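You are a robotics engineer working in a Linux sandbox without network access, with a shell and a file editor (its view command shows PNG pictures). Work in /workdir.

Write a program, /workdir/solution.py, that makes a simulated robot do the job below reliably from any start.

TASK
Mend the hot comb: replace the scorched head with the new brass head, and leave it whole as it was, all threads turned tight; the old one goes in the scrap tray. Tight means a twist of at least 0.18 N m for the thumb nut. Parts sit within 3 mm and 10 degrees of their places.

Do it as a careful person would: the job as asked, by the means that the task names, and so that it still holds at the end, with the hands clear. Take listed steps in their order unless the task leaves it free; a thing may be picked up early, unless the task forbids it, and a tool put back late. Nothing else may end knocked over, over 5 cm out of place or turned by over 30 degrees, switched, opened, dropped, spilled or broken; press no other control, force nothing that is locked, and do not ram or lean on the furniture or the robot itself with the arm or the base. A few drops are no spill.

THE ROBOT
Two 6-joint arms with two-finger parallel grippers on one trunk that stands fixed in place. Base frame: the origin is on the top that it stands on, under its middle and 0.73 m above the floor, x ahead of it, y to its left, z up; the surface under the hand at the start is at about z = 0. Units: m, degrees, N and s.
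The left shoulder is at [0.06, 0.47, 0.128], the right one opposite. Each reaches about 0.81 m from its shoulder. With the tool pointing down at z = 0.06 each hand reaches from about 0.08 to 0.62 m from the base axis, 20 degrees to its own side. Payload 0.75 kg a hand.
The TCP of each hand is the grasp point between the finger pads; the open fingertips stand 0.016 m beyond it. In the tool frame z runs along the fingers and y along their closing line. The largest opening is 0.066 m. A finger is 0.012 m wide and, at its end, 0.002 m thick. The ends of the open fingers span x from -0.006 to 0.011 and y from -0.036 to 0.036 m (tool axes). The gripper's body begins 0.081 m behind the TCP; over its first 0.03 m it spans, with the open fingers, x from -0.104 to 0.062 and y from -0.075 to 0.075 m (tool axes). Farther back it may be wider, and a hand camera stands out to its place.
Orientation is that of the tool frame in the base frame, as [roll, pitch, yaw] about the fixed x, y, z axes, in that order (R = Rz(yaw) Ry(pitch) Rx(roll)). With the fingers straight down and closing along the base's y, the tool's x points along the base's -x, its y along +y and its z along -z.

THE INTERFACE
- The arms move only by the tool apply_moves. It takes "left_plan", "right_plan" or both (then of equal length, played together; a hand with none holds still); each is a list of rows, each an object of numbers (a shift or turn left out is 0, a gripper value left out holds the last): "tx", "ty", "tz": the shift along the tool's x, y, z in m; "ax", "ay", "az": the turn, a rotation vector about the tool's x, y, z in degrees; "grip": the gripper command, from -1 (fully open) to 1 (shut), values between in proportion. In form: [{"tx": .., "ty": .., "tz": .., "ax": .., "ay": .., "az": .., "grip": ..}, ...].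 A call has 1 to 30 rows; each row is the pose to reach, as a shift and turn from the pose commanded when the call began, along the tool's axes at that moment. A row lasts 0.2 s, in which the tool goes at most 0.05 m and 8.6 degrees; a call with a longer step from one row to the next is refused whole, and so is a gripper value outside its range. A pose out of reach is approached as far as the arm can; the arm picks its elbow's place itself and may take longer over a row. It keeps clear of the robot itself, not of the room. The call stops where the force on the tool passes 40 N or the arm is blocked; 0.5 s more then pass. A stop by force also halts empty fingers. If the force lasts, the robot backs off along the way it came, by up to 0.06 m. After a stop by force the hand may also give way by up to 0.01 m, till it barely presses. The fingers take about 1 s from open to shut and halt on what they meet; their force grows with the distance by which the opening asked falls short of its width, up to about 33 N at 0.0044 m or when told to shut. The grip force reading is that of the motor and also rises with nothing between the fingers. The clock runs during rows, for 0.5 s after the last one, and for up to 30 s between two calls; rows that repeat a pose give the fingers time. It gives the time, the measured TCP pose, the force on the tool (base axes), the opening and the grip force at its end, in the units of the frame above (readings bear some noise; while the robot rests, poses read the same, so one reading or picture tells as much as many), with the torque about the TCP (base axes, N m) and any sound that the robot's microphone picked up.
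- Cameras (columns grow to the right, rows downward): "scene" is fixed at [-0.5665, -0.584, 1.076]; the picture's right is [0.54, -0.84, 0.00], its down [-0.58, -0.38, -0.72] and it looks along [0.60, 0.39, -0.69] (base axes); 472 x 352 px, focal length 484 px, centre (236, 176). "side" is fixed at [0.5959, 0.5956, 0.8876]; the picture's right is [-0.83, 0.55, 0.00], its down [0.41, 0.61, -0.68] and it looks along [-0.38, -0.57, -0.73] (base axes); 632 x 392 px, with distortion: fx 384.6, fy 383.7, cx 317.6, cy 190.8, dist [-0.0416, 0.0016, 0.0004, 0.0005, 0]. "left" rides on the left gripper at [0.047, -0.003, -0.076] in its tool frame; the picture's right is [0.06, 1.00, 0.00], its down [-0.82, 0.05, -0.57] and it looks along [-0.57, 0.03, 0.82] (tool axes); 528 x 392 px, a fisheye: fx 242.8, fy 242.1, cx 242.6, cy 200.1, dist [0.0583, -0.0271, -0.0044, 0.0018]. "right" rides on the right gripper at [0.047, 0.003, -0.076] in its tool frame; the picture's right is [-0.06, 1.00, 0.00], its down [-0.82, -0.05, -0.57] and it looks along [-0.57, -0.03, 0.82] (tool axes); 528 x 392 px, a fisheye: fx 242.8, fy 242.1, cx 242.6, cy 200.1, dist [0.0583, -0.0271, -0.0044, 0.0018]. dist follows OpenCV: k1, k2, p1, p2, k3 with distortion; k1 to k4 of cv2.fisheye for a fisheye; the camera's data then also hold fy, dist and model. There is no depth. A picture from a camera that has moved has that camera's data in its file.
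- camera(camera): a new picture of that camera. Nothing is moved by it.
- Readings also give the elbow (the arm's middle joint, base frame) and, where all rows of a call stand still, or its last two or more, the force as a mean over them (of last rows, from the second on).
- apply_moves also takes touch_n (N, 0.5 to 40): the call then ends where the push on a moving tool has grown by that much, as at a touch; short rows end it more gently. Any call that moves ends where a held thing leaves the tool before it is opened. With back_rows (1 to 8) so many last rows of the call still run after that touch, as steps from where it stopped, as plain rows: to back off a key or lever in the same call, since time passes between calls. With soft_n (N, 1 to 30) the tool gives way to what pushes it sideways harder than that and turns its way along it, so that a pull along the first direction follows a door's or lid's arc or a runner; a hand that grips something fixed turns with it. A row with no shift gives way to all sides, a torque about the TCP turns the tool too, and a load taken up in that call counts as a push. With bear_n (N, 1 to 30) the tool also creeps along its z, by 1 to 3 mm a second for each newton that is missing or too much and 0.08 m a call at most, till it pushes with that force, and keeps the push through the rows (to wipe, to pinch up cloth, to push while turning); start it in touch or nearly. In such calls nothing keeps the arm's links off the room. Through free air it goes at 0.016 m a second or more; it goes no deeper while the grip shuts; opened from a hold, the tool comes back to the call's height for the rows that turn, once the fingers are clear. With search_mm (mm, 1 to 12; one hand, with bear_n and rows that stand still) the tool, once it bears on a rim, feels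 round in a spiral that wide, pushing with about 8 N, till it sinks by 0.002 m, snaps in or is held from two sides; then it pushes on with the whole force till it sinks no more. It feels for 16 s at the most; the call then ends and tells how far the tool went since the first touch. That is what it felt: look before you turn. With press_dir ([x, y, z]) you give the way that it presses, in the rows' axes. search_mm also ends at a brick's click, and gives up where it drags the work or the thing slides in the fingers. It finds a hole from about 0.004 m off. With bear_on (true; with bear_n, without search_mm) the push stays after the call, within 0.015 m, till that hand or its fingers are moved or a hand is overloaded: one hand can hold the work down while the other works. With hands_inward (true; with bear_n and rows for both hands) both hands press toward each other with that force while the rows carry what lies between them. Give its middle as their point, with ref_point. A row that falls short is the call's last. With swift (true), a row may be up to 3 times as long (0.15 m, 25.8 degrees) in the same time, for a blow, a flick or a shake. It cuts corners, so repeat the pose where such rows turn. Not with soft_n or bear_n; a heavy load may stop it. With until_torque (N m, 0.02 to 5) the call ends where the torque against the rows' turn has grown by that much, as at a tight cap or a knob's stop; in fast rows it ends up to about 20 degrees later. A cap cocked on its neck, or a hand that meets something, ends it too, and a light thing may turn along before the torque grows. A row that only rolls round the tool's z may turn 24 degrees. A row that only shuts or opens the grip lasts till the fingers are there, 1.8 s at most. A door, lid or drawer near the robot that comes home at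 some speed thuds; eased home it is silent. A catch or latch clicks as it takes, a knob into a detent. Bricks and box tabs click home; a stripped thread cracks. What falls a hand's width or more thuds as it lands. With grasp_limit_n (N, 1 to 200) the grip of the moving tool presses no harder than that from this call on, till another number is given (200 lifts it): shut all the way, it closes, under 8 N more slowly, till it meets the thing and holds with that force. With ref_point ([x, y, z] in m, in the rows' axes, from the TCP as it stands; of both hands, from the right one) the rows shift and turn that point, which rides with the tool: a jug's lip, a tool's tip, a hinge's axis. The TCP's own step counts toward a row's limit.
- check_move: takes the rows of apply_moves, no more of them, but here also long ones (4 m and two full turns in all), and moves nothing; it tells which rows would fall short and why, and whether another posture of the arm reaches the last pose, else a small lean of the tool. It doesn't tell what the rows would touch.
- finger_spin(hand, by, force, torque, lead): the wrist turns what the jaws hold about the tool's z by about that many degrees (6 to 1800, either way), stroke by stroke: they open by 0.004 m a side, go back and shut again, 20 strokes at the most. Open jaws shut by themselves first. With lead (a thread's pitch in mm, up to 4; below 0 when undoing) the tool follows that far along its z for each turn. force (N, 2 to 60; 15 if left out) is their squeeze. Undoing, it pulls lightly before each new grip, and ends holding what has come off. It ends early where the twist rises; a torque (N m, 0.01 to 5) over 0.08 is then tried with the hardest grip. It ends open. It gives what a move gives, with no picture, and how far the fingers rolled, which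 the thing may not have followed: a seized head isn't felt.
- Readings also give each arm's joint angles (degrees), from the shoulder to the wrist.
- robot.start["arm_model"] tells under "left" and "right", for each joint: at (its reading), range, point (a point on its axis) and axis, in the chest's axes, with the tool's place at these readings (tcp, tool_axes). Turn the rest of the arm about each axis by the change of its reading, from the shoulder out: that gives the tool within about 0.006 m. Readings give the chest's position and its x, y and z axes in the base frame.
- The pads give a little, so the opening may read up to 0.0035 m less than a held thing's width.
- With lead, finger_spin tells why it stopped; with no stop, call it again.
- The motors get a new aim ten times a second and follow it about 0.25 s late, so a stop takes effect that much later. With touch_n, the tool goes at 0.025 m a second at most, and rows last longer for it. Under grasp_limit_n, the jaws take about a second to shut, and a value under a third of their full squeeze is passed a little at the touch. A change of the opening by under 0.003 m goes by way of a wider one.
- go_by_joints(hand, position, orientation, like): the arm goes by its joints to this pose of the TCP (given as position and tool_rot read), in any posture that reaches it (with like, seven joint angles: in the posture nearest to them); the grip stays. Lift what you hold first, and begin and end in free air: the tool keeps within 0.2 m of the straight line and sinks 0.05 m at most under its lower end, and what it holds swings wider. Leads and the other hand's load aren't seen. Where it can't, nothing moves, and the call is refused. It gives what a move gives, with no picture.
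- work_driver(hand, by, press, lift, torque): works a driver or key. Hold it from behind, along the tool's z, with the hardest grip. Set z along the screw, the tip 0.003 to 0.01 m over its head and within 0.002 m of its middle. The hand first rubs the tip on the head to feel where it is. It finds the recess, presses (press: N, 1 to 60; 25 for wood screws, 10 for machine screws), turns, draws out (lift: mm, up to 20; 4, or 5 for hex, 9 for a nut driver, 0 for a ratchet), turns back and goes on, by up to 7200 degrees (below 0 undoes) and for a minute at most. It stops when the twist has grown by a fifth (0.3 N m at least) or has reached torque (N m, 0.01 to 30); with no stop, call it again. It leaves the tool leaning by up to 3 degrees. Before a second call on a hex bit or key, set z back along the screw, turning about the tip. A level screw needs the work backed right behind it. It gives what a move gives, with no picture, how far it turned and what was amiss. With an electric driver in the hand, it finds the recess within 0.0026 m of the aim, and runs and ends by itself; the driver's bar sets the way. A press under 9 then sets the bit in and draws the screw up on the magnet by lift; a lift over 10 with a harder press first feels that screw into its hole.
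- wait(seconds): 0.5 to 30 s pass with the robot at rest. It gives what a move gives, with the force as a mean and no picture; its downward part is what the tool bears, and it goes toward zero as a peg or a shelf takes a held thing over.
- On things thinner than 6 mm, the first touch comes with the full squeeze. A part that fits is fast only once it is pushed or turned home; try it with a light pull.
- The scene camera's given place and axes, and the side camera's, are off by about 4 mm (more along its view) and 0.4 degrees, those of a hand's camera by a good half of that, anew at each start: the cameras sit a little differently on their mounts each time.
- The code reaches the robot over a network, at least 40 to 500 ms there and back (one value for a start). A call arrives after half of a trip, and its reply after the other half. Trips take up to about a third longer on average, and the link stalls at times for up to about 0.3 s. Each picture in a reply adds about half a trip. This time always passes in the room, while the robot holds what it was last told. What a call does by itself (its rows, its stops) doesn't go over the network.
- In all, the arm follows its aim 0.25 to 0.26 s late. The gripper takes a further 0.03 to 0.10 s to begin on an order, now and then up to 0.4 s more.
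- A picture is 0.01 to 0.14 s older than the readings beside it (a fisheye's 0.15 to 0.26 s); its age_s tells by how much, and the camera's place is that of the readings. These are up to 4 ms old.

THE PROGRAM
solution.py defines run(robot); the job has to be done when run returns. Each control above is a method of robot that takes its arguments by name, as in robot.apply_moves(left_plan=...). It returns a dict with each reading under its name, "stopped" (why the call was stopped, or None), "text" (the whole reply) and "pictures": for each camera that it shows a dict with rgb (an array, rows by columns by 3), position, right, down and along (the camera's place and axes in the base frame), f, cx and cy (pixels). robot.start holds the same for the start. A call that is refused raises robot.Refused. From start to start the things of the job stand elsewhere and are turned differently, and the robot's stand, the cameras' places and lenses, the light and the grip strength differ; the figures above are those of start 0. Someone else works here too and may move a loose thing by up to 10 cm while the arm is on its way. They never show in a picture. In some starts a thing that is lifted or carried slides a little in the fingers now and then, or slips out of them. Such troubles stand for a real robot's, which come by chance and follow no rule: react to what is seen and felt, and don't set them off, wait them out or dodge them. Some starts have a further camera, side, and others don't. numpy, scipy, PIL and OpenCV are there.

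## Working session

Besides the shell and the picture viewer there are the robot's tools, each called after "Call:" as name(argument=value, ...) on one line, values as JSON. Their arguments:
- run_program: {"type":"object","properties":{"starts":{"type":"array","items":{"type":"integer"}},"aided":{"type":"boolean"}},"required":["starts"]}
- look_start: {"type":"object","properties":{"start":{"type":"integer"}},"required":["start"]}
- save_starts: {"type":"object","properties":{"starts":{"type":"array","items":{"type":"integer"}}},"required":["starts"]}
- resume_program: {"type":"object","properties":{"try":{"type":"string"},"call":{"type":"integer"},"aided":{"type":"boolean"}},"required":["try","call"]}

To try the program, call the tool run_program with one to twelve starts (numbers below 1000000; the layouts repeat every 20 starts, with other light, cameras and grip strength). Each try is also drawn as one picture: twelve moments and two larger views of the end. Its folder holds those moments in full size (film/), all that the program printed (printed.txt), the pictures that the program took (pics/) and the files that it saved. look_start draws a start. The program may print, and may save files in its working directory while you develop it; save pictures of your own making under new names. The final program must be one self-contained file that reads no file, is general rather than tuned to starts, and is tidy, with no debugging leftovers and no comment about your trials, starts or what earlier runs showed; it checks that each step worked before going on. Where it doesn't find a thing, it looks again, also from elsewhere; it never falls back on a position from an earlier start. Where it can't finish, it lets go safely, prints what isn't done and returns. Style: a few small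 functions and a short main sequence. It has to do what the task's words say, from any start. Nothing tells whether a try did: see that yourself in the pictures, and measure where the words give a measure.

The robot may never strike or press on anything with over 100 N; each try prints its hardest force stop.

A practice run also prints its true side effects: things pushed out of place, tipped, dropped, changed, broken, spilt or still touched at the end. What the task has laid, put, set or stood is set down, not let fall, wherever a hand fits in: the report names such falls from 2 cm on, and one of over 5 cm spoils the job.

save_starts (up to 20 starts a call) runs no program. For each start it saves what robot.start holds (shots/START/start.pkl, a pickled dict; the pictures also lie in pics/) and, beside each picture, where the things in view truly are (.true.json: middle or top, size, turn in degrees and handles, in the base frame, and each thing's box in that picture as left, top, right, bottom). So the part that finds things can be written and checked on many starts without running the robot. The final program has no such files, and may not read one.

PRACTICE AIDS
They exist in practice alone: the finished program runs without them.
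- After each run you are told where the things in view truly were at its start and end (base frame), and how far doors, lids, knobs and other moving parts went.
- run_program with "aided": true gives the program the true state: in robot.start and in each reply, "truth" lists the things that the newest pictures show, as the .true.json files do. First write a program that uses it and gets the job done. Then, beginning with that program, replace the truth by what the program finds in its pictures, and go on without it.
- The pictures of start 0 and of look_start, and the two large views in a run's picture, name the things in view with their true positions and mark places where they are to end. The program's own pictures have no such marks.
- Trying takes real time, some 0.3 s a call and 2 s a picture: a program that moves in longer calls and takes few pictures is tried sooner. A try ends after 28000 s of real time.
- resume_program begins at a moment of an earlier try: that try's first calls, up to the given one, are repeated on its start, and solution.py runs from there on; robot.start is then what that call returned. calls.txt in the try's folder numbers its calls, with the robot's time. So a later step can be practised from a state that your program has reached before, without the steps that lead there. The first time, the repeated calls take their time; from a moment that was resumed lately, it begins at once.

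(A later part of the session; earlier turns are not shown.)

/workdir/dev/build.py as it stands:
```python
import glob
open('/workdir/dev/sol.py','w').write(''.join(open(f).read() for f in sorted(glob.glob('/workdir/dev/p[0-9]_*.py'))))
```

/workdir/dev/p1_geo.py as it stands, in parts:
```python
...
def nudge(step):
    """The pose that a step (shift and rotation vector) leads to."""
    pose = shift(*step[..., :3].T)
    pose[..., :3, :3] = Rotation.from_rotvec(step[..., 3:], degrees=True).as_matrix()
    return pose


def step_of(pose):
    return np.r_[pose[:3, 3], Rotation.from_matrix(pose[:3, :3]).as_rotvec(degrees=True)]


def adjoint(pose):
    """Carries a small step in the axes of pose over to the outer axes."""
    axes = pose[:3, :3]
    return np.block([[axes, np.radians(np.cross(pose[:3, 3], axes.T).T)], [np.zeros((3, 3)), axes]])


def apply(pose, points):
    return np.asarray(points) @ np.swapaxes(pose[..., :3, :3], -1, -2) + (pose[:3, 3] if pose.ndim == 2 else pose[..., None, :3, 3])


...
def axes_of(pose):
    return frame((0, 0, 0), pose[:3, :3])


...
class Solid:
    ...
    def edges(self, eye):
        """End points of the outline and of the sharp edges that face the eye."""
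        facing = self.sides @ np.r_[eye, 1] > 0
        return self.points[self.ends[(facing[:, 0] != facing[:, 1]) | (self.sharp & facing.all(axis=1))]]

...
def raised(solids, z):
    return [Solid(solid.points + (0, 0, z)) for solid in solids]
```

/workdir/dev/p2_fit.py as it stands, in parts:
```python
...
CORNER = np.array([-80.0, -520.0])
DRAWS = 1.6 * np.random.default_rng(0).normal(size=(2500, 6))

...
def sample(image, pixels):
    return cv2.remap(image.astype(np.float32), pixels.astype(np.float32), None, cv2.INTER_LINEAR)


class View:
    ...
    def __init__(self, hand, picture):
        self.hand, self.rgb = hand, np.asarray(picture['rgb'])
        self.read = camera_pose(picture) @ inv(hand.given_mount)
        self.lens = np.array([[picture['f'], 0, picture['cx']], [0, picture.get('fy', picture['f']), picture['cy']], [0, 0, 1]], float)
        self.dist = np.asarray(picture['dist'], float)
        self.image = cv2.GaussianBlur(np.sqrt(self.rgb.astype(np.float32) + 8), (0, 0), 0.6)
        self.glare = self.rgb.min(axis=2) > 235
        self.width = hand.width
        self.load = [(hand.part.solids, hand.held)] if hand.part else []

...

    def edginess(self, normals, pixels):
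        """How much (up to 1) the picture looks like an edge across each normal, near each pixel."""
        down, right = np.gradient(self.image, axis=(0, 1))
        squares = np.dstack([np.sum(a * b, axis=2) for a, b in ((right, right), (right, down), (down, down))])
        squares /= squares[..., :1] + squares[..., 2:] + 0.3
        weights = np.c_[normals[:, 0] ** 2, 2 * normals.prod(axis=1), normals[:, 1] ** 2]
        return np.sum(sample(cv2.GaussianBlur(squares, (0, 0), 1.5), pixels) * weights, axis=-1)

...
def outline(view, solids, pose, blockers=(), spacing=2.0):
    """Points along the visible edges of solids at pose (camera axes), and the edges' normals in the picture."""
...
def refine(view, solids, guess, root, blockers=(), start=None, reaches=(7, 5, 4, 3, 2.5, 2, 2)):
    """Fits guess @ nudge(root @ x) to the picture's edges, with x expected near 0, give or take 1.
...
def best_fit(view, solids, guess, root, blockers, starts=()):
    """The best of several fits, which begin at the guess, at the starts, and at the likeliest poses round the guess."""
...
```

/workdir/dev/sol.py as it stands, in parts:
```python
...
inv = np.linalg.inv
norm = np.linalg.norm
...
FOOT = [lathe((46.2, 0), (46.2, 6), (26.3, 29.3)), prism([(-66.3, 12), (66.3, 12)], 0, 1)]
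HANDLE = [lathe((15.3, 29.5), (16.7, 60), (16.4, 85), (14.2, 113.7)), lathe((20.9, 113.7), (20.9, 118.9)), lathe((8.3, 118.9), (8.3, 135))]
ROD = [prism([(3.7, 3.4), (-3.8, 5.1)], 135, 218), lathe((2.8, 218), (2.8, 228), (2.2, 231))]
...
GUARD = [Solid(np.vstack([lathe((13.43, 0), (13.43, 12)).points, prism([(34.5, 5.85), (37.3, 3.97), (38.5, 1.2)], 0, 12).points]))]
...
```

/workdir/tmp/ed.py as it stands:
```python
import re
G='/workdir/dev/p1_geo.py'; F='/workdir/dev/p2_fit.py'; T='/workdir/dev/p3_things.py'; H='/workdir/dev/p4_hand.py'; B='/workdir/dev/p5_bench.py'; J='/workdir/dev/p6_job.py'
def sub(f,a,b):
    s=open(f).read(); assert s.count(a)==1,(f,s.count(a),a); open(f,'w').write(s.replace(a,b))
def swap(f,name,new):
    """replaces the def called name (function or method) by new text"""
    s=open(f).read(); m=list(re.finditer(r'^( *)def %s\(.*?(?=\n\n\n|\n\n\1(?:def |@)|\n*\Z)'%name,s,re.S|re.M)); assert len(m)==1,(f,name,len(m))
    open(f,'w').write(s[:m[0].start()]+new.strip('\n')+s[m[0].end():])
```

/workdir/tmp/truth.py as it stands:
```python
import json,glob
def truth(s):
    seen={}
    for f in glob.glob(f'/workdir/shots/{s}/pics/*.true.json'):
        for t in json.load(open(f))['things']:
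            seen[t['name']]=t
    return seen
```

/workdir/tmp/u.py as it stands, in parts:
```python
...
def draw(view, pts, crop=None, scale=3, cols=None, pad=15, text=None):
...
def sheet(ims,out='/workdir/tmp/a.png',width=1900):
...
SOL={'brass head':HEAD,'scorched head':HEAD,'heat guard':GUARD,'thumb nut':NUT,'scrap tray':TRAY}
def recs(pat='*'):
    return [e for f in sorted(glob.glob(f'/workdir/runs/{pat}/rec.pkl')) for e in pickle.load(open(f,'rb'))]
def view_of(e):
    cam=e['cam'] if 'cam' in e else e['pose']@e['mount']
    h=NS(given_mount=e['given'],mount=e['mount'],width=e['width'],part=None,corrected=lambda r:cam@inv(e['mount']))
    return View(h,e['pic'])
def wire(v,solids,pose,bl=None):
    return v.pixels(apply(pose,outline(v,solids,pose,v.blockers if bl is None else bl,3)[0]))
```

```bash
cd /workdir; cat > tmp/e4.py <<'E'
import sys; sys.path.insert(0,'/workdir/tmp')
from u import *
import time,collections
R=recs(); rng=np.random.default_rng(1)
L=[e for e in R if e['kind']=='see' and e['ok'] and e['start']!=63]
st=collections.defaultdict(list)
for i,e in enumerate(L):
    if e['thing']=='comb' and i%6: continue
    v=view_of(e); bl=v.blockers+([(SOL[e['part']],inv(e['mount'])@e['held'])] if e['part'] else [])
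    S=SOL.get(e['thing']) or FOOT+HANDLE+ROD+[s for p,z in e['stack'].items() for s in raised(SOL[p],z)]
    root=adjoint(inv(axes_of(e['cam']@e['after'])))@np.diag([6,6,3,.7,.7,5 if e['thing']!='comb' else 1])
    f0=best_fit(v,S,e['after'],root,bl)
    x0=step_of(inv(e['after'])@f0[1])
    if norm(x0[:3])>2.5: print('moved',e['start'],e['n'],e['thing'],'%.2f'%f0[0],x0.round(1))
    g=f0[1]@nudge(root@rng.normal(size=6)*1.5); f=best_fit(v,S,g,root,bl)
    mid=np.vstack([s.points for s in S]).mean(0); x=apply(f[1],mid)-apply(f0[1],mid)
    ok=norm(x[:2])<2 and norm(x)<5; st[e['thing']].append(ok)
    if not ok: print('lost',e['start'],e['n'],e['thing'],'%.2f %.2f'%(f0[0],f[0]),x.round(1),(apply(g,mid)-apply(f0[1],mid)).round(1))
for k in sorted(st): print(k,len(st[k]),np.mean(st[k]).round(2))
E
python tmp/e4.py
```

```text
moved 45 151 scrap tray 0.85 [ 2.   1.  -1.6  0.1 -0.   0. ]
moved 45 162 scorched head 0.95 [ 0.5  0.2  6.7  0.2 -0.2  1.5]
moved 45 245 heat guard 0.79 [ 1.2  0.   3.2 -0.   0.2 -0.1]
lost 46 122 thumb nut 0.58 0.31 [ -0.8 -10.3  -2.9] [ -2.4 -18.3 -13.5]
moved 46 177 scorched head 0.88 [2.  0.3 6.5 0.3 0.  0.4]
moved 46 256 heat guard 0.78 [-2.1 -0.1  2.5  0.  -0.3  0.9]
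lost 46 256 heat guard 0.78 0.57 [-0.6 -2.3  4. ] [ 3.5 -4.8 -0.2]
moved 46 259 heat guard 0.91 [-3.  -0.2  3.6 -0.  -0.3  1.9]
lost 46 287 comb 0.61 0.52 [-0.1  2.9 -0.5] [ 3.3 13.2  8.9]
moved 50 165 scorched head 0.97 [ 0.4  0.1  8.4  0.2 -0.  -0.4]
lost 50 198 comb 0.83 0.60 [-0.1 -4.9  7.5] [  5.8 -12.    3. ]
lost 50 332 comb 0.65 0.39 [-0.9 -3.3  7.1] [ 0.5 -3.9 17. ]
lost 50 413 comb 0.64 0.58 [ 0.  -2.3  2.8] [ 6.8 -0.1 14.9]
moved 60 140 heat guard 0.91 [-2.5 -0.2  3.1  0.1 -0.5  1.6]
lost 60 159 scrap tray 0.89 0.84 [  1.1  -5.2 -18. ] [17.6 -7.5 -4.2]
moved 60 172 scorched head 0.90 [ 0.5  0.1  7.3  0.1 -0.1  1. ]
lost 60 172 scorched head 0.90 0.63 [ 0.1 -3.9  8.1] [11.6 -7.1 10.3]
moved 60 279 heat guard 0.94 [-2.1 -0.2  3.8  0.1 -0.3  2. ]
moved 60 282 heat guard 0.93 [-1.7 -0.2  3.1  0.2 -0.4  1.8]
moved 61 135 heat guard 0.92 [-2.6 -0.1  2.9  0.1 -0.2 -1.6]
moved 62 155 scorched head 0.64 [-0.2  0.3  5.1  0.4  0.2  0.1]
lost 62 199 comb 0.80 0.51 [-0.3 -5.   9.2] [10.5 -8.9 10.4]
lost 62 227 comb 0.65 0.53 [ 0.8 -2.4  3.7] [-4.7 -5.7  2.9]
lost 62 280 comb 0.62 0.51 [-0.2 -4.8  6.7] [ 4.4 -1.1 17.8]
lost 69 134 heat guard 0.93 0.46 [-1.1 -2.5  5.4] [ 1.2 -3.5  7.5]
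moved 69 163 scorched head 0.96 [-0.1  0.2  6.2  0.2 -0.   1.4]
moved 69 168 brass head 0.87 [-0.1 -0.1 -6.5 -0.1  0.  -0. ]
moved 69 171 brass head 0.84 [-0.2  1.3 -7.2 -0.1 -0.  -0.5]
lost 72 129 heat guard 0.76 0.61 [-0.4 -3.6  5.3] [13.3 -9.3 -0.7]
lost 72 139 comb 0.60 0.19 [-19.4   4.1  21.8] [-30.2   2.4  23.1]
lost 72 150 scrap tray 0.82 0.72 [ -3.1 -14.7  -8.3] [-22.2  -9.9 -13. ]
moved 72 163 scorched head 0.78 [ 4.5  0.4  5.7  0.4 -0.1 -1.5]
lost 76 103 thumb nut 0.53 0.63 [-0.1 -1.5  5.9] [ 1.1  1.9 11.3]
moved 76 150 scrap tray 0.85 [-1.7 -1.  -2.4  0.1  0.3 -0.2]
moved 76 161 scorched head 0.85 [ 2.1  0.2  5.4  0.1 -0.1  1.6]
lost 76 211 comb 0.64 0.42 [  1.4  10.9 -11.2] [-13.1  16.6  -5.2]
moved 79 161 scorched head 0.70 [ 0.7  0.1  4.3  0.2 -0.1 -0.3]
lost 79 161 scorched head 0.70 0.89 [-0.1  4.2 -0.8] [-12.3   2.5  -2.5]
lost 79 255 comb 0.70 0.52 [-0.8 -5.8  8.2] [-1.2 -6.6 13.6]
brass head 47 1.0
comb 58 0.83
heat guard 26 0.88
scorched head 9 0.78
scrap tray 9 0.78
thumb nut 26 0.92
```

```bash
cd /workdir; cat > tmp/e5.py <<'E'
import sys; sys.path.insert(0,'/workdir/tmp')
from u import *
R=recs(); ims=[]
for e in R:
    if e['kind']=='see' and e['thing']=='heat guard':
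        v=view_of(e); root=adjoint(inv(axes_of(e['cam']@e['after'])))@np.diag([6,6,3,.7,.7,5])
        f=best_fit(v,GUARD,e['after'],root,v.blockers); print(e['start'],e['n'],'%.2f'%f[0],step_of(inv(e['after'])@f[1]).round(1),end=' | ')
        if (e['start'],e['n']) in ((60,279),(60,282),(46,259),(61,135)):
            ims.append(draw(v,[wire(v,GUARD,e['after']),wire(v,GUARD,f[1])],scale=460))
for e in R:
    if e['kind']=='load' and e['part']=='heat guard' and (e['start'],e['n']) in ((50,367),(50,122),(45,268),(72,120)):
        v=view_of(e); ims.append(draw(v,[wire(v,GUARD,inv(e['mount'])@e['held'])],scale=460))
sheet(ims,width=1700)
E
python tmp/e5.py
```

```text
45 132 0.81 [ 0.4  0.   0.6  0.1  0.1 -0. ] | 45 245 0.79 [ 1.2  0.   3.2 -0.   0.2 -0.1] | 45 248 0.75 [ 0.8  0.1  1.9 -0.1  0.  -0.3] | 46 150 0.91 [-0.8 -0.   0.8  0.1 -0.1 -0.1] | 46 256 0.78 [-2.1 -0.1  2.5  0.  -0.3  0.9] | 46 259 0.91 [-3.  -0.2  3.6 -0.  -0.3  1.9] | 50 131 0.68 [ 0.3 -0.   0.4 -0.  -0.   0.1] | 50 343 0.68 [ 0.6  0.   1.  -0.   0.1  0. ] | 50 346 0.71 [ 0.1 -0.1  0.3 -0.   0.1  0.2] | 60 140 0.91 [-2.5 -0.2  3.1  0.1 -0.5  1.6] | 60 279 0.94 [-2.1 -0.2  3.8  0.1 -0.3  2. ] | 60 282 0.93 [-1.7 -0.2  3.1  0.2 -0.4  1.8] | 61 135 0.92 [-2.6 -0.1  2.9  0.1 -0.2 -1.6] | 62 128 0.88 [ 0.1  0.1  0.2  0.   0.1 -0. ] | 62 209 0.74 [ 0.1 -0.   0.2 -0.1  0.2  0. ] | 62 212 0.69 [-0.2 -0.  -0.4 -0.1  0.1  0. ] | 69 134 0.93 [-0.3 -0.   0.3 -0.1  0.  -0. ] | 72 129 0.76 [ 0.2 -0.   0.4 -0.1  0.2  0. ] | 72 213 0.77 [ 0.5 -0.   1.1 -0.2  0.2 -0. ] | 72 216 0.75 [ 0.   0.1  0.4 -0.   0.1 -0. ] | 76 131 0.79 [ 1.1  0.1  1.4  0.2  0.1 -0.4] | 76 248 0.81 [ 0.5 -0.1  1.  -0.1  0.1 -0. ] | 76 251 0.79 [ 0.1 -0.   0.1 -0.1  0.1 -0. ] | 79 129 0.68 [-0.  -0.   0.   0.   0.1  0. ] | 79 270 0.82 [ 0.6 -0.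   2.  -0.1  0.2 -0.1] | 79 273 0.80 [ 0.1 -0.   0.4 -0.   0.1 -0.1] | 
```

View /workdir/tmp/a.png

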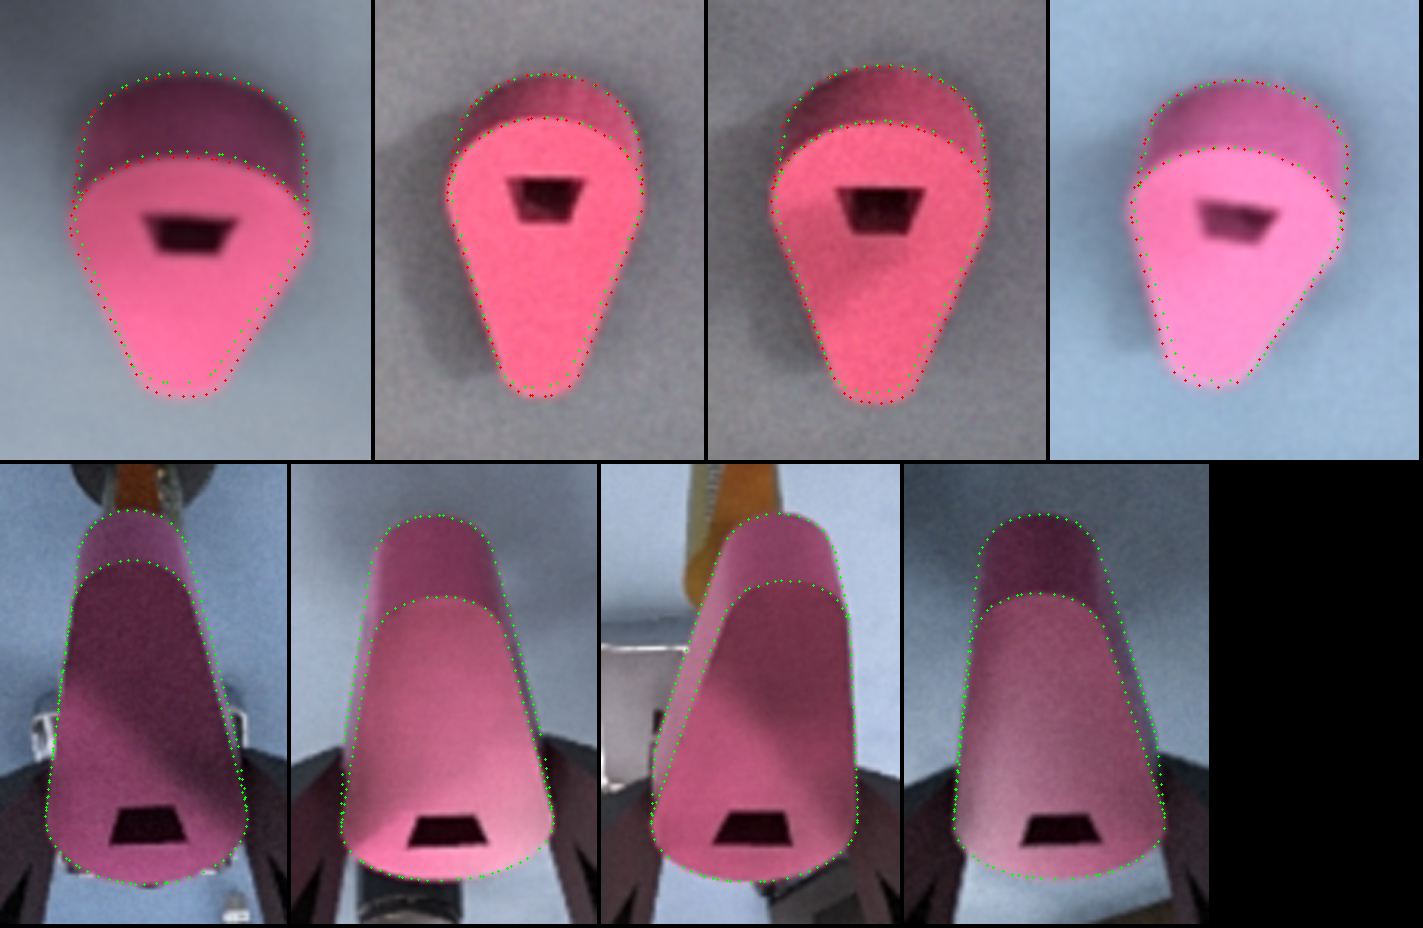

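```bash
cd /workdir; python - <<'E'
import sys; sys.path.insert(0,'/workdir/tmp')
from ed import *
sub(F,"DRAWS = 1.6 * np.random.default_rng(0).normal(size=(2500, 6))","DRAWS = np.random.default_rng(0).normal(size=(1500, 6))")
swap(F,'edginess','''
    def edginess(self, normals, pixels, blur):
        """How much (up to 1) the picture, rid of finer detail, looks like an edge across each normal near each pixel."""
        if blur not in self.slopes:
            down, right = np.gradient(np.sqrt(cv2.medianBlur(self.rgb, 2 * blur + 3).astype(np.float32) + 8), axis=(0, 1))
            squares = np.dstack([np.sum(a * b, axis=2) for a, b in ((right, right), (right, down), (down, down))])
            self.slopes[blur] = cv2.GaussianBlur(squares / (squares[..., :1] + squares[..., 2:] + 0.2), (0, 0), blur)
        weights = np.c_[normals[:, 0] ** 2, 2 * normals.prod(axis=1), normals[:, 1] ** 2]
        return np.sqrt(np.abs(np.sum(sample(self.slopes[blur], pixels) * weights, axis=-1)))
''')
sub(F,"        self.glare = self.rgb.min(axis=2) > 235\n","        self.glare, self.slopes = self.rgb.min(axis=2) > 235, {}\n")
sub(F,"np.asarray(picture['rgb'])","np.ascontiguousarray(picture['rgb'], np.uint8)")
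swap(F,'best_fit','''
def likely_poses(view, solids, guess, root, blockers):
    """Draws poses round the guess, and then ever closer round those whose outlines lie best on the picture's edges."""
    points, normals = outline(view, solids, guess, blockers, spacing=6)
    best = [np.zeros(6)]
    for spread, blur, count in ((1.6, 4, 16), (0.5, 2, 12), (0.15, 1, 4)) if len(points) else ():
        xs = np.resize(best, DRAWS.shape) + spread * DRAWS
        pixels = view.pixels(apply(guess @ nudge(xs @ root.T), points))
        scores = view.edginess(normals, pixels, blur).mean(axis=1) - 0.002 * np.sum(xs ** 2, axis=1)
        best = []
        while len(best) < count and scores.max() > -np.inf:
            best.append(xs[scores.argmax()])
            scores[norm(pixels - pixels[scores.argmax()], axis=2).mean(axis=1) < 2 + blur] = -np.inf
    return guess @ nudge(np.array(best) @ root.T)


def best_fit(view, solids, guess, root, blockers, starts=()):
    starts = [guess, *starts, *likely_poses(view, solids, guess, root, blockers)]
    return max((refine(view, solids, guess, root, blockers, start) for start in starts), key=merit)
''')
E
python dev/build.py; (python tmp/e3.py > tmp/o3.txt & python tmp/e4.py | grep -v moved; wait; cat tmp/o3.txt)
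```

```text
lost 46 256 heat guard 0.78 0.58 [-0.5 -2.3  4. ] [ 3.5 -4.8 -0.2]
lost 46 287 comb 0.61 0.49 [-0.1  4.4 -2.1] [ 3.3 13.2  8.9]
lost 50 198 comb 0.83 0.61 [-0.1 -4.9  7.5] [  5.8 -12.    3. ]
lost 50 332 comb 0.64 0.42 [-0.8 -2.8  6.1] [ 0.5 -3.9 17. ]
lost 50 413 comb 0.65 0.58 [ 0.1 -2.2  2.6] [ 6.8 -0.1 14.9]
lost 60 159 scrap tray 0.89 0.78 [  6.9 -11.   -5. ] [17.6 -7.5 -4.2]
lost 60 172 scorched head 0.90 0.58 [ 0.4 -8.4  5.5] [11.6 -7.1 10.3]
lost 62 199 comb 0.80 0.52 [-0.2 -5.   9. ] [10.5 -8.9 10.4]
lost 62 227 comb 0.66 0.53 [ 0.8 -2.5  3.8] [-4.7 -5.7  2.9]
lost 62 253 thumb nut 0.54 0.49 [ 0.1  2.  -3.9] [-6.8  8.2 -1.2]
lost 62 280 comb 0.62 0.51 [-0.2 -4.5  6.3] [ 4.4 -1.1 17.8]
lost 69 134 heat guard 0.93 0.46 [-1.1 -2.5  5.5] [ 1.2 -3.5  7.5]
lost 72 129 heat guard 0.76 0.61 [-0.3 -3.6  5.4] [13.3 -9.3 -0.7]
lost 72 150 scrap tray 0.82 0.72 [ -3.1 -14.8  -8.3] [-22.2  -9.9 -13. ]
lost 76 103 thumb nut 0.53 0.63 [-0.1 -1.5  5.9] [ 1.1  1.9 11.3]
lost 76 211 comb 0.63 0.41 [  1.3  11.1 -11.3] [-13.1  16.6  -5.2]
lost 79 255 comb 0.70 0.51 [ 1.2 -7.2  9.6] [-1.2 -6.6 13.6]
brass head 47 1.0
comb 58 0.84
heat guard 26 0.88
scorched head 9 0.89
scrap tray 9 0.78
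thumb nut 26 0.92
50 358 [(0.67, 0.64, array([ 0.1,  0. ,  0.7,  0.6, -3.5,  0.1])), (0.66, 0.64, array([ 0.1,  0. ,  0.7,  0.5, -3.5,  0.3])), (0.65, 0.64, array([ 0.1,  0. ,  0.6,  0.4, -3.6,  0.3]))]
61 150 [(0.19, 0.18, array([-0.3,  0.1,  0.1, -0.1, -0.1,  1.2])), (0.19, 0.19, array([ 1.6,  0.1,  2.1, -0. , -1.7,  0.1])), (0.62, 0.59, array([31.2,  0.2, 39.4, -0.4,  1.6, -0.1]))]
69 183 [(0.42, 0.42, array([ 0., -0., -0.,  0.,  0., -0.])), (0.6, 0.55, array([14.6,  0.3,  8.5, -0. ,  0.1,  0.1])), (0.69, 0.68, array([16.9,  0.1,  6.5, -1.3,  2.4, -0.8]))]
69 186 [(0.44, 0.43, array([-1.5,  0. , -1. ,  0. ,  0.3,  0.1])), (0.56, 0.52, array([10. , -0.2,  8.6,  0.2,  7. ,  2.6])), (0.76, 0.74, array([17.3,  0.1,  5.1, -1.3,  3.8, -0.6]))]
69 192 [(0.22, 0.21, array([-2.1, -0.2, -0.7,  0.1,  1.5,  1.5])), (0.18, 0.18, array([ 0.6, -0.1,  0. ,  0.1,  0.1,  0.3])), (0.23, 0.22, array([ 0.9, -0.2,  1. ,  0.1,  1.3,  2.3]))]
45 224 brass head small 0 [0.66, 0.67, 0.67] [-0.7  0.1 -3.8 -0.2  0.7  0. ]
46 313 thumb nut small 1 [0.42, 0.45, 0.44] [  2.    0.1  -2.6   0.  -11.   -2.1]
60 248 brass head small 0 [0.57, 0.57, 0.6] [ 1.2  0.3 -0.2  0.2 -8.9 -0.5]
62 197 brass head small 2 [0.24, 0.26, 0.38] [  2.4  -0.  -27.5   0.8  -2.4   1.9]
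62 273 thumb nut small 0 [0.53, 0.55, 0.55] [ 0.8 -0.  -2.4  0.   3.2  4.9]
72 183 brass head small 1 [0.61, 0.64, 0.59] [-2.2  0.2  1.5 -0.2 -0.  -0.5]
('brass head', 'large') 25 0.36
('brass head', 'none') 25 1.0
('brass head', 'small') 25 0.84
('heat guard', 'large') 19 0.68
('heat guard', 'none') 19 1.0
('heat guard', 'small') 19 1.0
('scorched head', 'large') 5 0.8
('scorched head', 'none') 5 1.0
('scorched head', 'small') 5 1.0
('thumb nut', 'large') 18 0.39
('thumb nut', 'none') 18 1.0
('thumb nut', 'small') 18 0.89
0.25757075502702453
```

```bash
cd /workdir; ls; ls dev tmp old; wc -l dev/*.py; cat dev/p1_geo.py dev/p2_fit.py
```

```text
dev
old
pics
runs
shots
solution.py
start0
tmp
dev:
__pycache__
build.py
dbg.py
exp_base.py
fit.py
freeze.sh
geo.py
harness.py
p1_geo.py
p2_fit.py
p3_things.py
p4_hand.py
p5_bench.py
p6_job.py
sol.py

old:
017
018
sol_017.py

tmp:
a.png
b.png
c1.py
c2.py
c3.py
d1.py
d2.py
d3.py
d4.py
d5.py
d6.py
d7.py
e1.py
e2.py
e3.py
e4.py
e5.py
ed.py
grab.py
m40.pkl
m49.pkl
mont.py
o1.txt
o2.txt
o3.txt
obs7.pkl
scenes.png
shape.py
sol015.py
t1.py
t2.py
t3.py
t4.py
t5.py
t6.py
t7.py
t8.py
tp.py
truth.py
u.py
util.py
v40.pkl
v41.pkl
v42.pkl
v45.pkl
v46.pkl
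v49.pkl
v50.pkl
v52.pkl
v56.pkl
     2 dev/build.py
    61 dev/dbg.py
    88 dev/exp_base.py
    91 dev/fit.py
   118 dev/geo.py
    46 dev/harness.py
   130 dev/p1_geo.py
   232 dev/p2_fit.py
   138 dev/p3_things.py
   212 dev/p4_hand.py
   195 dev/p5_bench.py
   312 dev/p6_job.py
  1219 dev/sol.py
  2844 total
"""Replaces the scorched head of the hot comb with the brass one. Lengths are in mm, angles in degrees, poses are 4 x 4."""
from contextlib import suppress
from functools import cached_property
from itertools import product

import cv2
import numpy as np
from scipy import ndimage
from scipy.linalg import block_diag
from scipy.spatial import ConvexHull, cKDTree
from scipy.spatial.transform import Rotation

# ---------------------------------------------------------------- geometry

inv = np.linalg.inv
norm = np.linalg.norm


def shift(x=0.0, y=0.0, z=0.0):
    pose = np.zeros(np.broadcast(x, y, z).shape + (4, 4)) + np.eye(4)
    pose[..., 0, 3], pose[..., 1, 3], pose[..., 2, 3] = x, y, z
    return pose


def turn(axis, degrees):
    i, j = {'x': (1, 2), 'y': (2, 0), 'z': (0, 1)}[axis]
    pose = np.zeros(np.shape(degrees) + (4, 4)) + np.eye(4)
    pose[..., i, i] = pose[..., j, j] = np.cos(np.radians(degrees))
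    pose[..., j, i] = np.sin(np.radians(degrees))
    pose[..., i, j] = -pose[..., j, i]
    return pose


def frame(position, rotation):
    pose = shift(*position)
    pose[:3, :3] = rotation
    return pose


def nudge(step):
    """The pose that a step (shift and rotation vector) leads to."""
    pose = shift(*step[..., :3].T)
    pose[..., :3, :3] = Rotation.from_rotvec(step[..., 3:], degrees=True).as_matrix()
    return pose


def step_of(pose):
    return np.r_[pose[:3, 3], Rotation.from_matrix(pose[:3, :3]).as_rotvec(degrees=True)]


def adjoint(pose):
    """Carries a small step in the axes of pose over to the outer axes."""
    axes = pose[:3, :3]
    return np.block([[axes, np.radians(np.cross(pose[:3, 3], axes.T).T)], [np.zeros((3, 3)), axes]])


def apply(pose, points):
    return np.asarray(points) @ np.swapaxes(pose[..., :3, :3], -1, -2) + (pose[:3, 3] if pose.ndim == 2 else pose[..., None, :3, 3])


def unit(v):
    return v / np.maximum(norm(v, axis=-1, keepdims=True), 1e-12)


def bearing(y, x):
    return np.degrees(np.arctan2(y, x))


def angle(cosine):
    return np.degrees(np.arccos(np.clip(cosine, -1, 1)))


def axes_of(pose):
    return frame((0, 0, 0), pose[:3, :3])


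def near(a, b, mm, degrees):
    step = step_of(inv(a) @ b)
    return norm(step[:3]) < mm and norm(step[3:]) < degrees


def aim(heading, lean):
    """Tool axes: fingers down, then leant so that they and the camera point toward heading."""
    return turn('z', heading) @ turn('y', 180 - np.asarray(lean))


class Solid:
    """A convex body, from its corner points."""

    def __init__(self, points):
        self.points = np.asarray(points, float)
        hull = ConvexHull(self.points)
        face, corner = np.nonzero(hull.neighbors > np.arange(len(hull.neighbors))[:, None])
        sides = hull.equations[np.c_[face, hull.neighbors[face, corner]]]
        bend = np.sum(sides[:, 0, :3] * sides[:, 1, :3], axis=1)
        keep = bend < 0.99999
        self.ends = np.c_[hull.simplices[face, (corner + 1) % 3], hull.simplices[face, (corner + 2) % 3]][keep]
        self.sides, self.sharp = sides[keep], bend[keep] < 0.5
        self.planes = np.unique(hull.equations.round(5), axis=0)
        self.wire = np.vstack([np.linspace(a, b, int(norm(b - a) / 4) + 2) for a, b in self.points[self.ends]])

    def edges(self, eye):
        """End points of the outline and of the sharp edges that face the eye."""
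        facing = self.sides @ np.r_[eye, 1] > 0
        return self.points[self.ends[(facing[:, 0] != facing[:, 1]) | (self.sharp & facing.all(axis=1))]]

    def holds(self, points):
        return (points @ self.planes[:, :3].T + self.planes[:, 3]).max(axis=1) < 0

    def hides(self, eye, points):
        """Whether the sight lines from the eye to the points pass through this body."""
        gap = self.planes @ np.r_[eye, 1] + 0.3
        rate = (points - eye) @ self.planes[:, :3].T
        at = -gap / np.where(np.abs(rate) < 1e-9, 1e-9, rate)
        return np.where(rate < 0, at, 0).max(axis=1) < np.where(rate >= 0, at, 1).min(axis=1)


def lathe(*profile):
    angles = np.radians(np.arange(0, 360, 10))
    return Solid([(r * np.cos(a), r * np.sin(a), z) for r, z in profile for a in angles])


def prism(half_outline, z0, z1):
    return Solid([(x, side * y, z) for x, y in half_outline for side in (1, -1) for z in (z0, z1)])


def raised(solids, z):
    return [Solid(solid.points + (0, 0, z)) for solid in solids]


# ---------------------------------------------------------------- pictures

CORNER = np.array([-80.0, -520.0])
DRAWS = np.random.default_rng(0).normal(size=(1500, 6))


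def camera_pose(picture):
    axes = Rotation.from_matrix(np.c_[picture['right'], picture['down'], picture['along']]).as_matrix()
    return frame(1000 * np.asarray(picture['position']), axes)


def table_grid(cell):
    """Points of the table top round the work place, a cell apart."""
    return np.moveaxis(np.mgrid[CORNER[0]:680:cell, CORNER[1]:520:cell, 0:1], 0, -1)[:, :, 0].astype(np.float32)


def sample(image, pixels):
    return cv2.remap(image.astype(np.float32), pixels.astype(np.float32), None, cv2.INTER_LINEAR)


class View:
    """A picture of a hand's fisheye camera."""

    def __init__(self, hand, picture):
        self.hand, self.rgb = hand, np.ascontiguousarray(picture['rgb'], np.uint8)
        self.read = camera_pose(picture) @ inv(hand.given_mount)
        self.lens = np.array([[picture['f'], 0, picture['cx']], [0, picture.get('fy', picture['f']), picture['cy']], [0, 0, 1]], float)
        self.dist = np.asarray(picture['dist'], float)
        self.image = cv2.GaussianBlur(np.sqrt(self.rgb.astype(np.float32) + 8), (0, 0), 0.6)
        self.glare, self.slopes = self.rgb.min(axis=2) > 235, {}
        self.width = hand.width
        self.load = [(hand.part.solids, hand.held)] if hand.part else []

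    @property
    def pose(self):
        return self.hand.corrected(self.read) @ self.hand.mount

    @property
    def blockers(self):
        """The hand and what it holds, as (solids, pose in camera axes)."""
        tool = inv(self.hand.mount)
        return [(fingers(self.width) + knuckles(self.width), tool)] + [(solids, tool @ held) for solids, held in self.load]

    def pixels(self, points):
        """Where points (camera axes) appear."""
        r = np.maximum(norm(points[..., :2], axis=-1, keepdims=True), 1e-9)
        off = np.minimum(np.arctan2(r, points[..., 2:]), 1.4)
        return points[..., :2] / r * off * np.polyval(np.r_[self.dist[::-1], 1], off ** 2) * np.diag(self.lens)[:2] + self.lens[:2, 2]

    def within(self, pixels):
        inside = np.all((pixels > 3) & (pixels < np.array(self.rgb.shape[1::-1]) - 4), axis=-1)
        return inside & (norm(pixels - self.lens[:2, 2], axis=-1) < 1.08 * self.lens[0, 0])

    def edginess(self, normals, pixels, blur):
        """How much (up to 1) the picture, rid of finer detail, looks like an edge across each normal near each pixel."""
        if blur not in self.slopes:
            down, right = np.gradient(np.sqrt(cv2.medianBlur(self.rgb, 2 * blur + 3).astype(np.float32) + 8), axis=(0, 1))
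            squares = np.dstack([np.sum(a * b, axis=2) for a, b in ((right, right), (right, down), (down, down))])
            self.slopes[blur] = cv2.GaussianBlur(squares / (squares[..., :1] + squares[..., 2:] + 0.2), (0, 0), blur)
        weights = np.c_[normals[:, 0] ** 2, 2 * normals.prod(axis=1), normals[:, 1] ** 2]
        return np.sqrt(np.abs(np.sum(sample(self.slopes[blur], pixels) * weights, axis=-1)))

    def covered(self, bodies):
        """The pixels that bodies, as (solids, pose in camera axes), cover."""
        mask = np.zeros(self.rgb.shape[:2], np.uint8)
        for solids, pose in bodies:
            for solid in solids:
                cv2.fillConvexPoly(mask, cv2.convexHull(self.pixels(apply(pose, solid.wire)).round().astype(np.int32)), 1)
        return mask > 0

    def shown(self, blockers):
        lit = self.within(np.dstack(np.mgrid[:len(self.rgb), :self.rgb.shape[1]][::-1]))
        return ndimage.binary_erosion(lit & ~self.covered(blockers), iterations=2)

    def coloured(self, thing, pose, blockers):
        """The share of a thing's silhouette at a pose (camera axes) that has its colour."""
        inside = self.covered([(thing.patch, pose)]) & self.shown(blockers)
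        return np.sum(thing.colour(*self.colours) & inside) / max(inside.sum(), 20)

    @cached_property
    def colours(self):
        """Blueness, greenness and brightness of each pixel, against those of the table: the bluest thing at the work place."""
        red, green, blue = np.moveaxis(np.log(cv2.GaussianBlur(self.rgb.astype(np.float32), (0, 0), 0.7) + 12), -1, 0)
        tints = np.dstack([blue - red, green - (red + blue) / 2, (red + green + blue) / 3])
        near = table_grid(5)[15:-15, 15:-15]
        samples = self.flatten(tints, near)[self.flatten(self.shown(self.blockers), near) > 0.99]
        bluest = samples[samples[:, 0] > np.percentile(samples[:, 0], 90) - 0.06] if len(samples) else np.zeros((1, 3))
        return np.moveaxis(tints - np.median(bluest, axis=0), -1, 0)

    def flatten(self, image, points):
        """What an image of this view holds at a grid of points (base frame); 0 outside the picture."""
        return sample(image, self.pixels(apply(inv(self.pose), points)))


def outline(view, solids, pose, blockers=(), spacing=2.0):
    """Points along the visible edges of solids at pose (camera axes), and the edges' normals in the picture."""
    eye = inv(pose)[:3, 3]
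    edges = [solid.edges(eye) for solid in solids]
    owner = np.repeat(np.arange(len(solids)), [len(e) for e in edges])
    ends = np.vstack(edges)
    length = np.minimum(norm(np.diff(view.pixels(apply(pose, ends)), axis=1)[:, 0], axis=1), 400)
    run = np.cumsum(length)
    marks = np.arange(spacing / 2, run[-1], spacing)
    index = np.searchsorted(run, marks)
    along = ends[index, 1] - ends[index, 0]
    points = ends[index, 0] + along * ((run[index] - marks) / length[index])[:, None]
    inward = points + 0.5 * unit(np.array([solid.points.mean(axis=0) for solid in solids])[owner[index]] - points)
    seen = apply(pose, points)
    pixels = view.pixels(seen)
    keep = view.within(pixels)
    for k, solid in enumerate(solids):
        keep &= ~solid.hides(eye, points) & ~(solid.holds(inward) & (owner[index] != k))
    for others, place in blockers:
        for solid in others:
            keep &= ~solid.hides(inv(place)[:3, 3], apply(inv(place), seen))
    tangent = unit(view.pixels(apply(pose, points + unit(along) * 0.1)) - pixels)
    return points[keep], tangent[keep][:, ::-1] * [1, -1]


def nearest_edges(view, pixels, normals, reach):
    """Offset along each normal to the likeliest edge within reach (px), how distinct it is, and which side is brighter."""
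    steps = np.arange(-reach - 1.5, reach + 1.51, 0.5)
    line = pixels[:, None] + normals[:, None] * steps[:, None]
    across = normals[:, None, ::-1] * [1, -1]
    profile = sum(sample(view.image, line + k * across) for k in (-1, 0, 1)) / 3
    change = profile[:, 4:] - profile[:, :-4]
    slope = norm(change, axis=2)
    before, here, after = slope[:, :-2], slope[:, 1:-1], slope[:, 2:]
    steps = steps[3:-3]
    peaks = here / (here + 1.5) * ((here >= before) & (here > after)) * np.exp(-(steps / reach) ** 2)
    best = np.arange(len(pixels)), peaks.argmax(axis=1)
    fine = 0.25 * (before[best] - after[best]) / np.minimum(before[best] - 2 * here[best] + after[best], -1e-6)
    distinct = np.clip((here[best] - 0.35) / 1.2, 0, 1) * (peaks[best] > 0)
    return steps[best[1]] + np.clip(fine, -0.25, 0.25), distinct, np.tanh(change[:, 1:-1][best].sum(axis=1) / 8)


def refine(view, solids, guess, root, blockers=(), start=None, reaches=(7, 5, 4, 3, 2.5, 2, 2)):
    """Fits guess @ nudge(root @ x) to the picture's edges, with x expected near 0, give or take 1.

    Returns the share of the outline that the picture confirms, the pose, x and its covariance."""
    x = np.zeros(7)
    if start is not None:
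        x[:6] = np.linalg.solve(root, step_of(inv(guess) @ start))
    for reach in reaches:
        pose = guess @ nudge(root @ x[:6])
        points, normals = outline(view, solids, pose, blockers)
        if len(points) < 12:
            return 0.0, guess, np.zeros(6), np.eye(6)
        pixels = view.pixels(apply(pose, points))
        offset, distinct, brighter = nearest_edges(view, pixels, normals, reach)
        moved = np.array([view.pixels(apply(guess @ nudge(root @ (x[:6] + d)), points)) for d in np.eye(6) * 1e-3])
        bloom = 0.3 * brighter
        jacobian = np.c_[np.sum((moved - pixels) * normals, axis=2).T / 1e-3, bloom]
        offset, step = offset - bloom * x[6], np.zeros(7)
        for scale in (reach / 2, reach / 3, reach / 4):
            weight = distinct / (1 + ((offset - jacobian @ step) / scale) ** 2) ** 2 / (2.5 * scale) ** 2
            cov = inv(jacobian.T * weight @ jacobian + np.eye(7))
            step = cov @ (jacobian.T * weight @ offset - x)
        x = x + step
    return np.mean(distinct * np.exp(-(offset - jacobian @ step) ** 2)), guess @ nudge(root @ x[:6]), x[:6], cov[:6, :6]


def likely_poses(view, solids, guess, root, blockers):
    """Draws poses round the guess, and then ever closer round those whose outlines lie best on the picture's edges."""
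    points, normals = outline(view, solids, guess, blockers, spacing=6)
    best = [np.zeros(6)]
    for spread, blur, count in ((1.6, 4, 16), (0.5, 2, 12), (0.15, 1, 4)) if len(points) else ():
        xs = np.resize(best, DRAWS.shape) + spread * DRAWS
        pixels = view.pixels(apply(guess @ nudge(xs @ root.T), points))
        scores = view.edginess(normals, pixels, blur).mean(axis=1) - 0.002 * np.sum(xs ** 2, axis=1)
        best = []
        while len(best) < count and scores.max() > -np.inf:
            best.append(xs[scores.argmax()])
            scores[norm(pixels - pixels[scores.argmax()], axis=2).mean(axis=1) < 2 + blur] = -np.inf
    return guess @ nudge(np.array(best) @ root.T)


def best_fit(view, solids, guess, root, blockers, starts=()):
    starts = [guess, *starts, *likely_poses(view, solids, guess, root, blockers)]
    return max((refine(view, solids, guess, root, blockers, start) for start in starts), key=merit)


def merit(fit):
    return fit[0] - 0.004 * fit[2] @ fit[2]


def recognise(view, thing, solids, blockers):
    """The likeliest sightings of a thing, as (merit, resting pose, fitted pose in camera axes)."""
    sightings = []
    for match, pose in spot(view, thing, blockers)[:6]:
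        root = adjoint(inv(axes_of(pose))) @ np.diag([8, 8, 6, 2, 2, 10])
        score, fit, _, _ = refine(view, solids, inv(view.pose) @ pose, root, blockers)
        if score > 0.3 and match > 0.3:
            sightings.append((score * match, pose, fit))
    return sorted(sightings, key=lambda item: -item[0])[:3]


def spot(view, thing, blockers):
    """Resting poses of a thing whose silhouette matches a patch of its colour, as (match, pose), the best first."""
    cell, eye = 2.0, view.pose[:3, 3]
    signed = np.where(thing.colour(*view.colours), 1, np.where(view.glare, 0, -1)) * view.shown(blockers)
    flat = view.flatten(signed, table_grid(cell))
    size = thing.size / cell
    patches = cv2.GaussianBlur(flat, (0, 0), size / 4) - 0.7 * cv2.GaussianBlur(flat, (0, 0), size)
    peaks = np.argwhere((patches == ndimage.maximum_filter(patches, int(size))) & (cv2.GaussianBlur(flat, (0, 0), size / 8) > 0.2))
    found = []
    for peak in sorted(peaks, key=lambda at: -patches[tuple(at)])[:4]:
        for stance, heading in product(thing.stances, range(0, 360, thing.heading_step)):
            pose = turn('z', heading) @ stance
            middle = apply(pose, thing.middle)
            shrink = 1 - middle[2] / eye[2]
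            pose = shift(*(eye[:2] + (CORNER + peak * cell - eye[:2]) * shrink - middle[:2])) @ pose
            sights = [apply(pose, solid.points) - eye for solid in thing.patch]
            shadows = [(eye[:2] + s[:, :2] * eye[2] / np.maximum(-s[:, 2:], eye[2] / 4) - CORNER) / cell for s in sights]
            match, offset = match_silhouette(flat, shadows)
            found.append((match, shift(*(offset * cell * shrink)) @ pose))
    return sorted(found, key=lambda item: -item[0])


def match_silhouette(flat, shadows, rim=4, play=7):
    """How well (up to 1) the convex shadows cover a patch in flat and no more, and the shift in cells at which they do."""
    low = np.vstack(shadows).min(axis=0).astype(int) - rim - 1
    inside = np.zeros(np.vstack(shadows).max(axis=0).astype(int) + rim + 2 - low, np.uint8)
    for shadow in shadows:
        cv2.fillConvexPoly(inside, cv2.convexHull(((shadow - low)[:, ::-1] * 8).round().astype(np.int32)), 1, shift=3)
    around = cv2.dilate(inside, np.ones((2 * rim + 1, 2 * rim + 1))) - inside
    template = (inside / inside.sum() - around / around.sum()).astype(np.float32) / 2
    window = cv2.warpAffine(flat, np.c_[np.eye(2), play - low[::-1]], tuple(int(n) + 2 * play for n in inside.shape[::-1]))
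    matches = cv2.matchTemplate(window, template, cv2.TM_CCORR)
    return matches.max(), np.array(np.unravel_index(matches.argmax(), matches.shape)) - play
```

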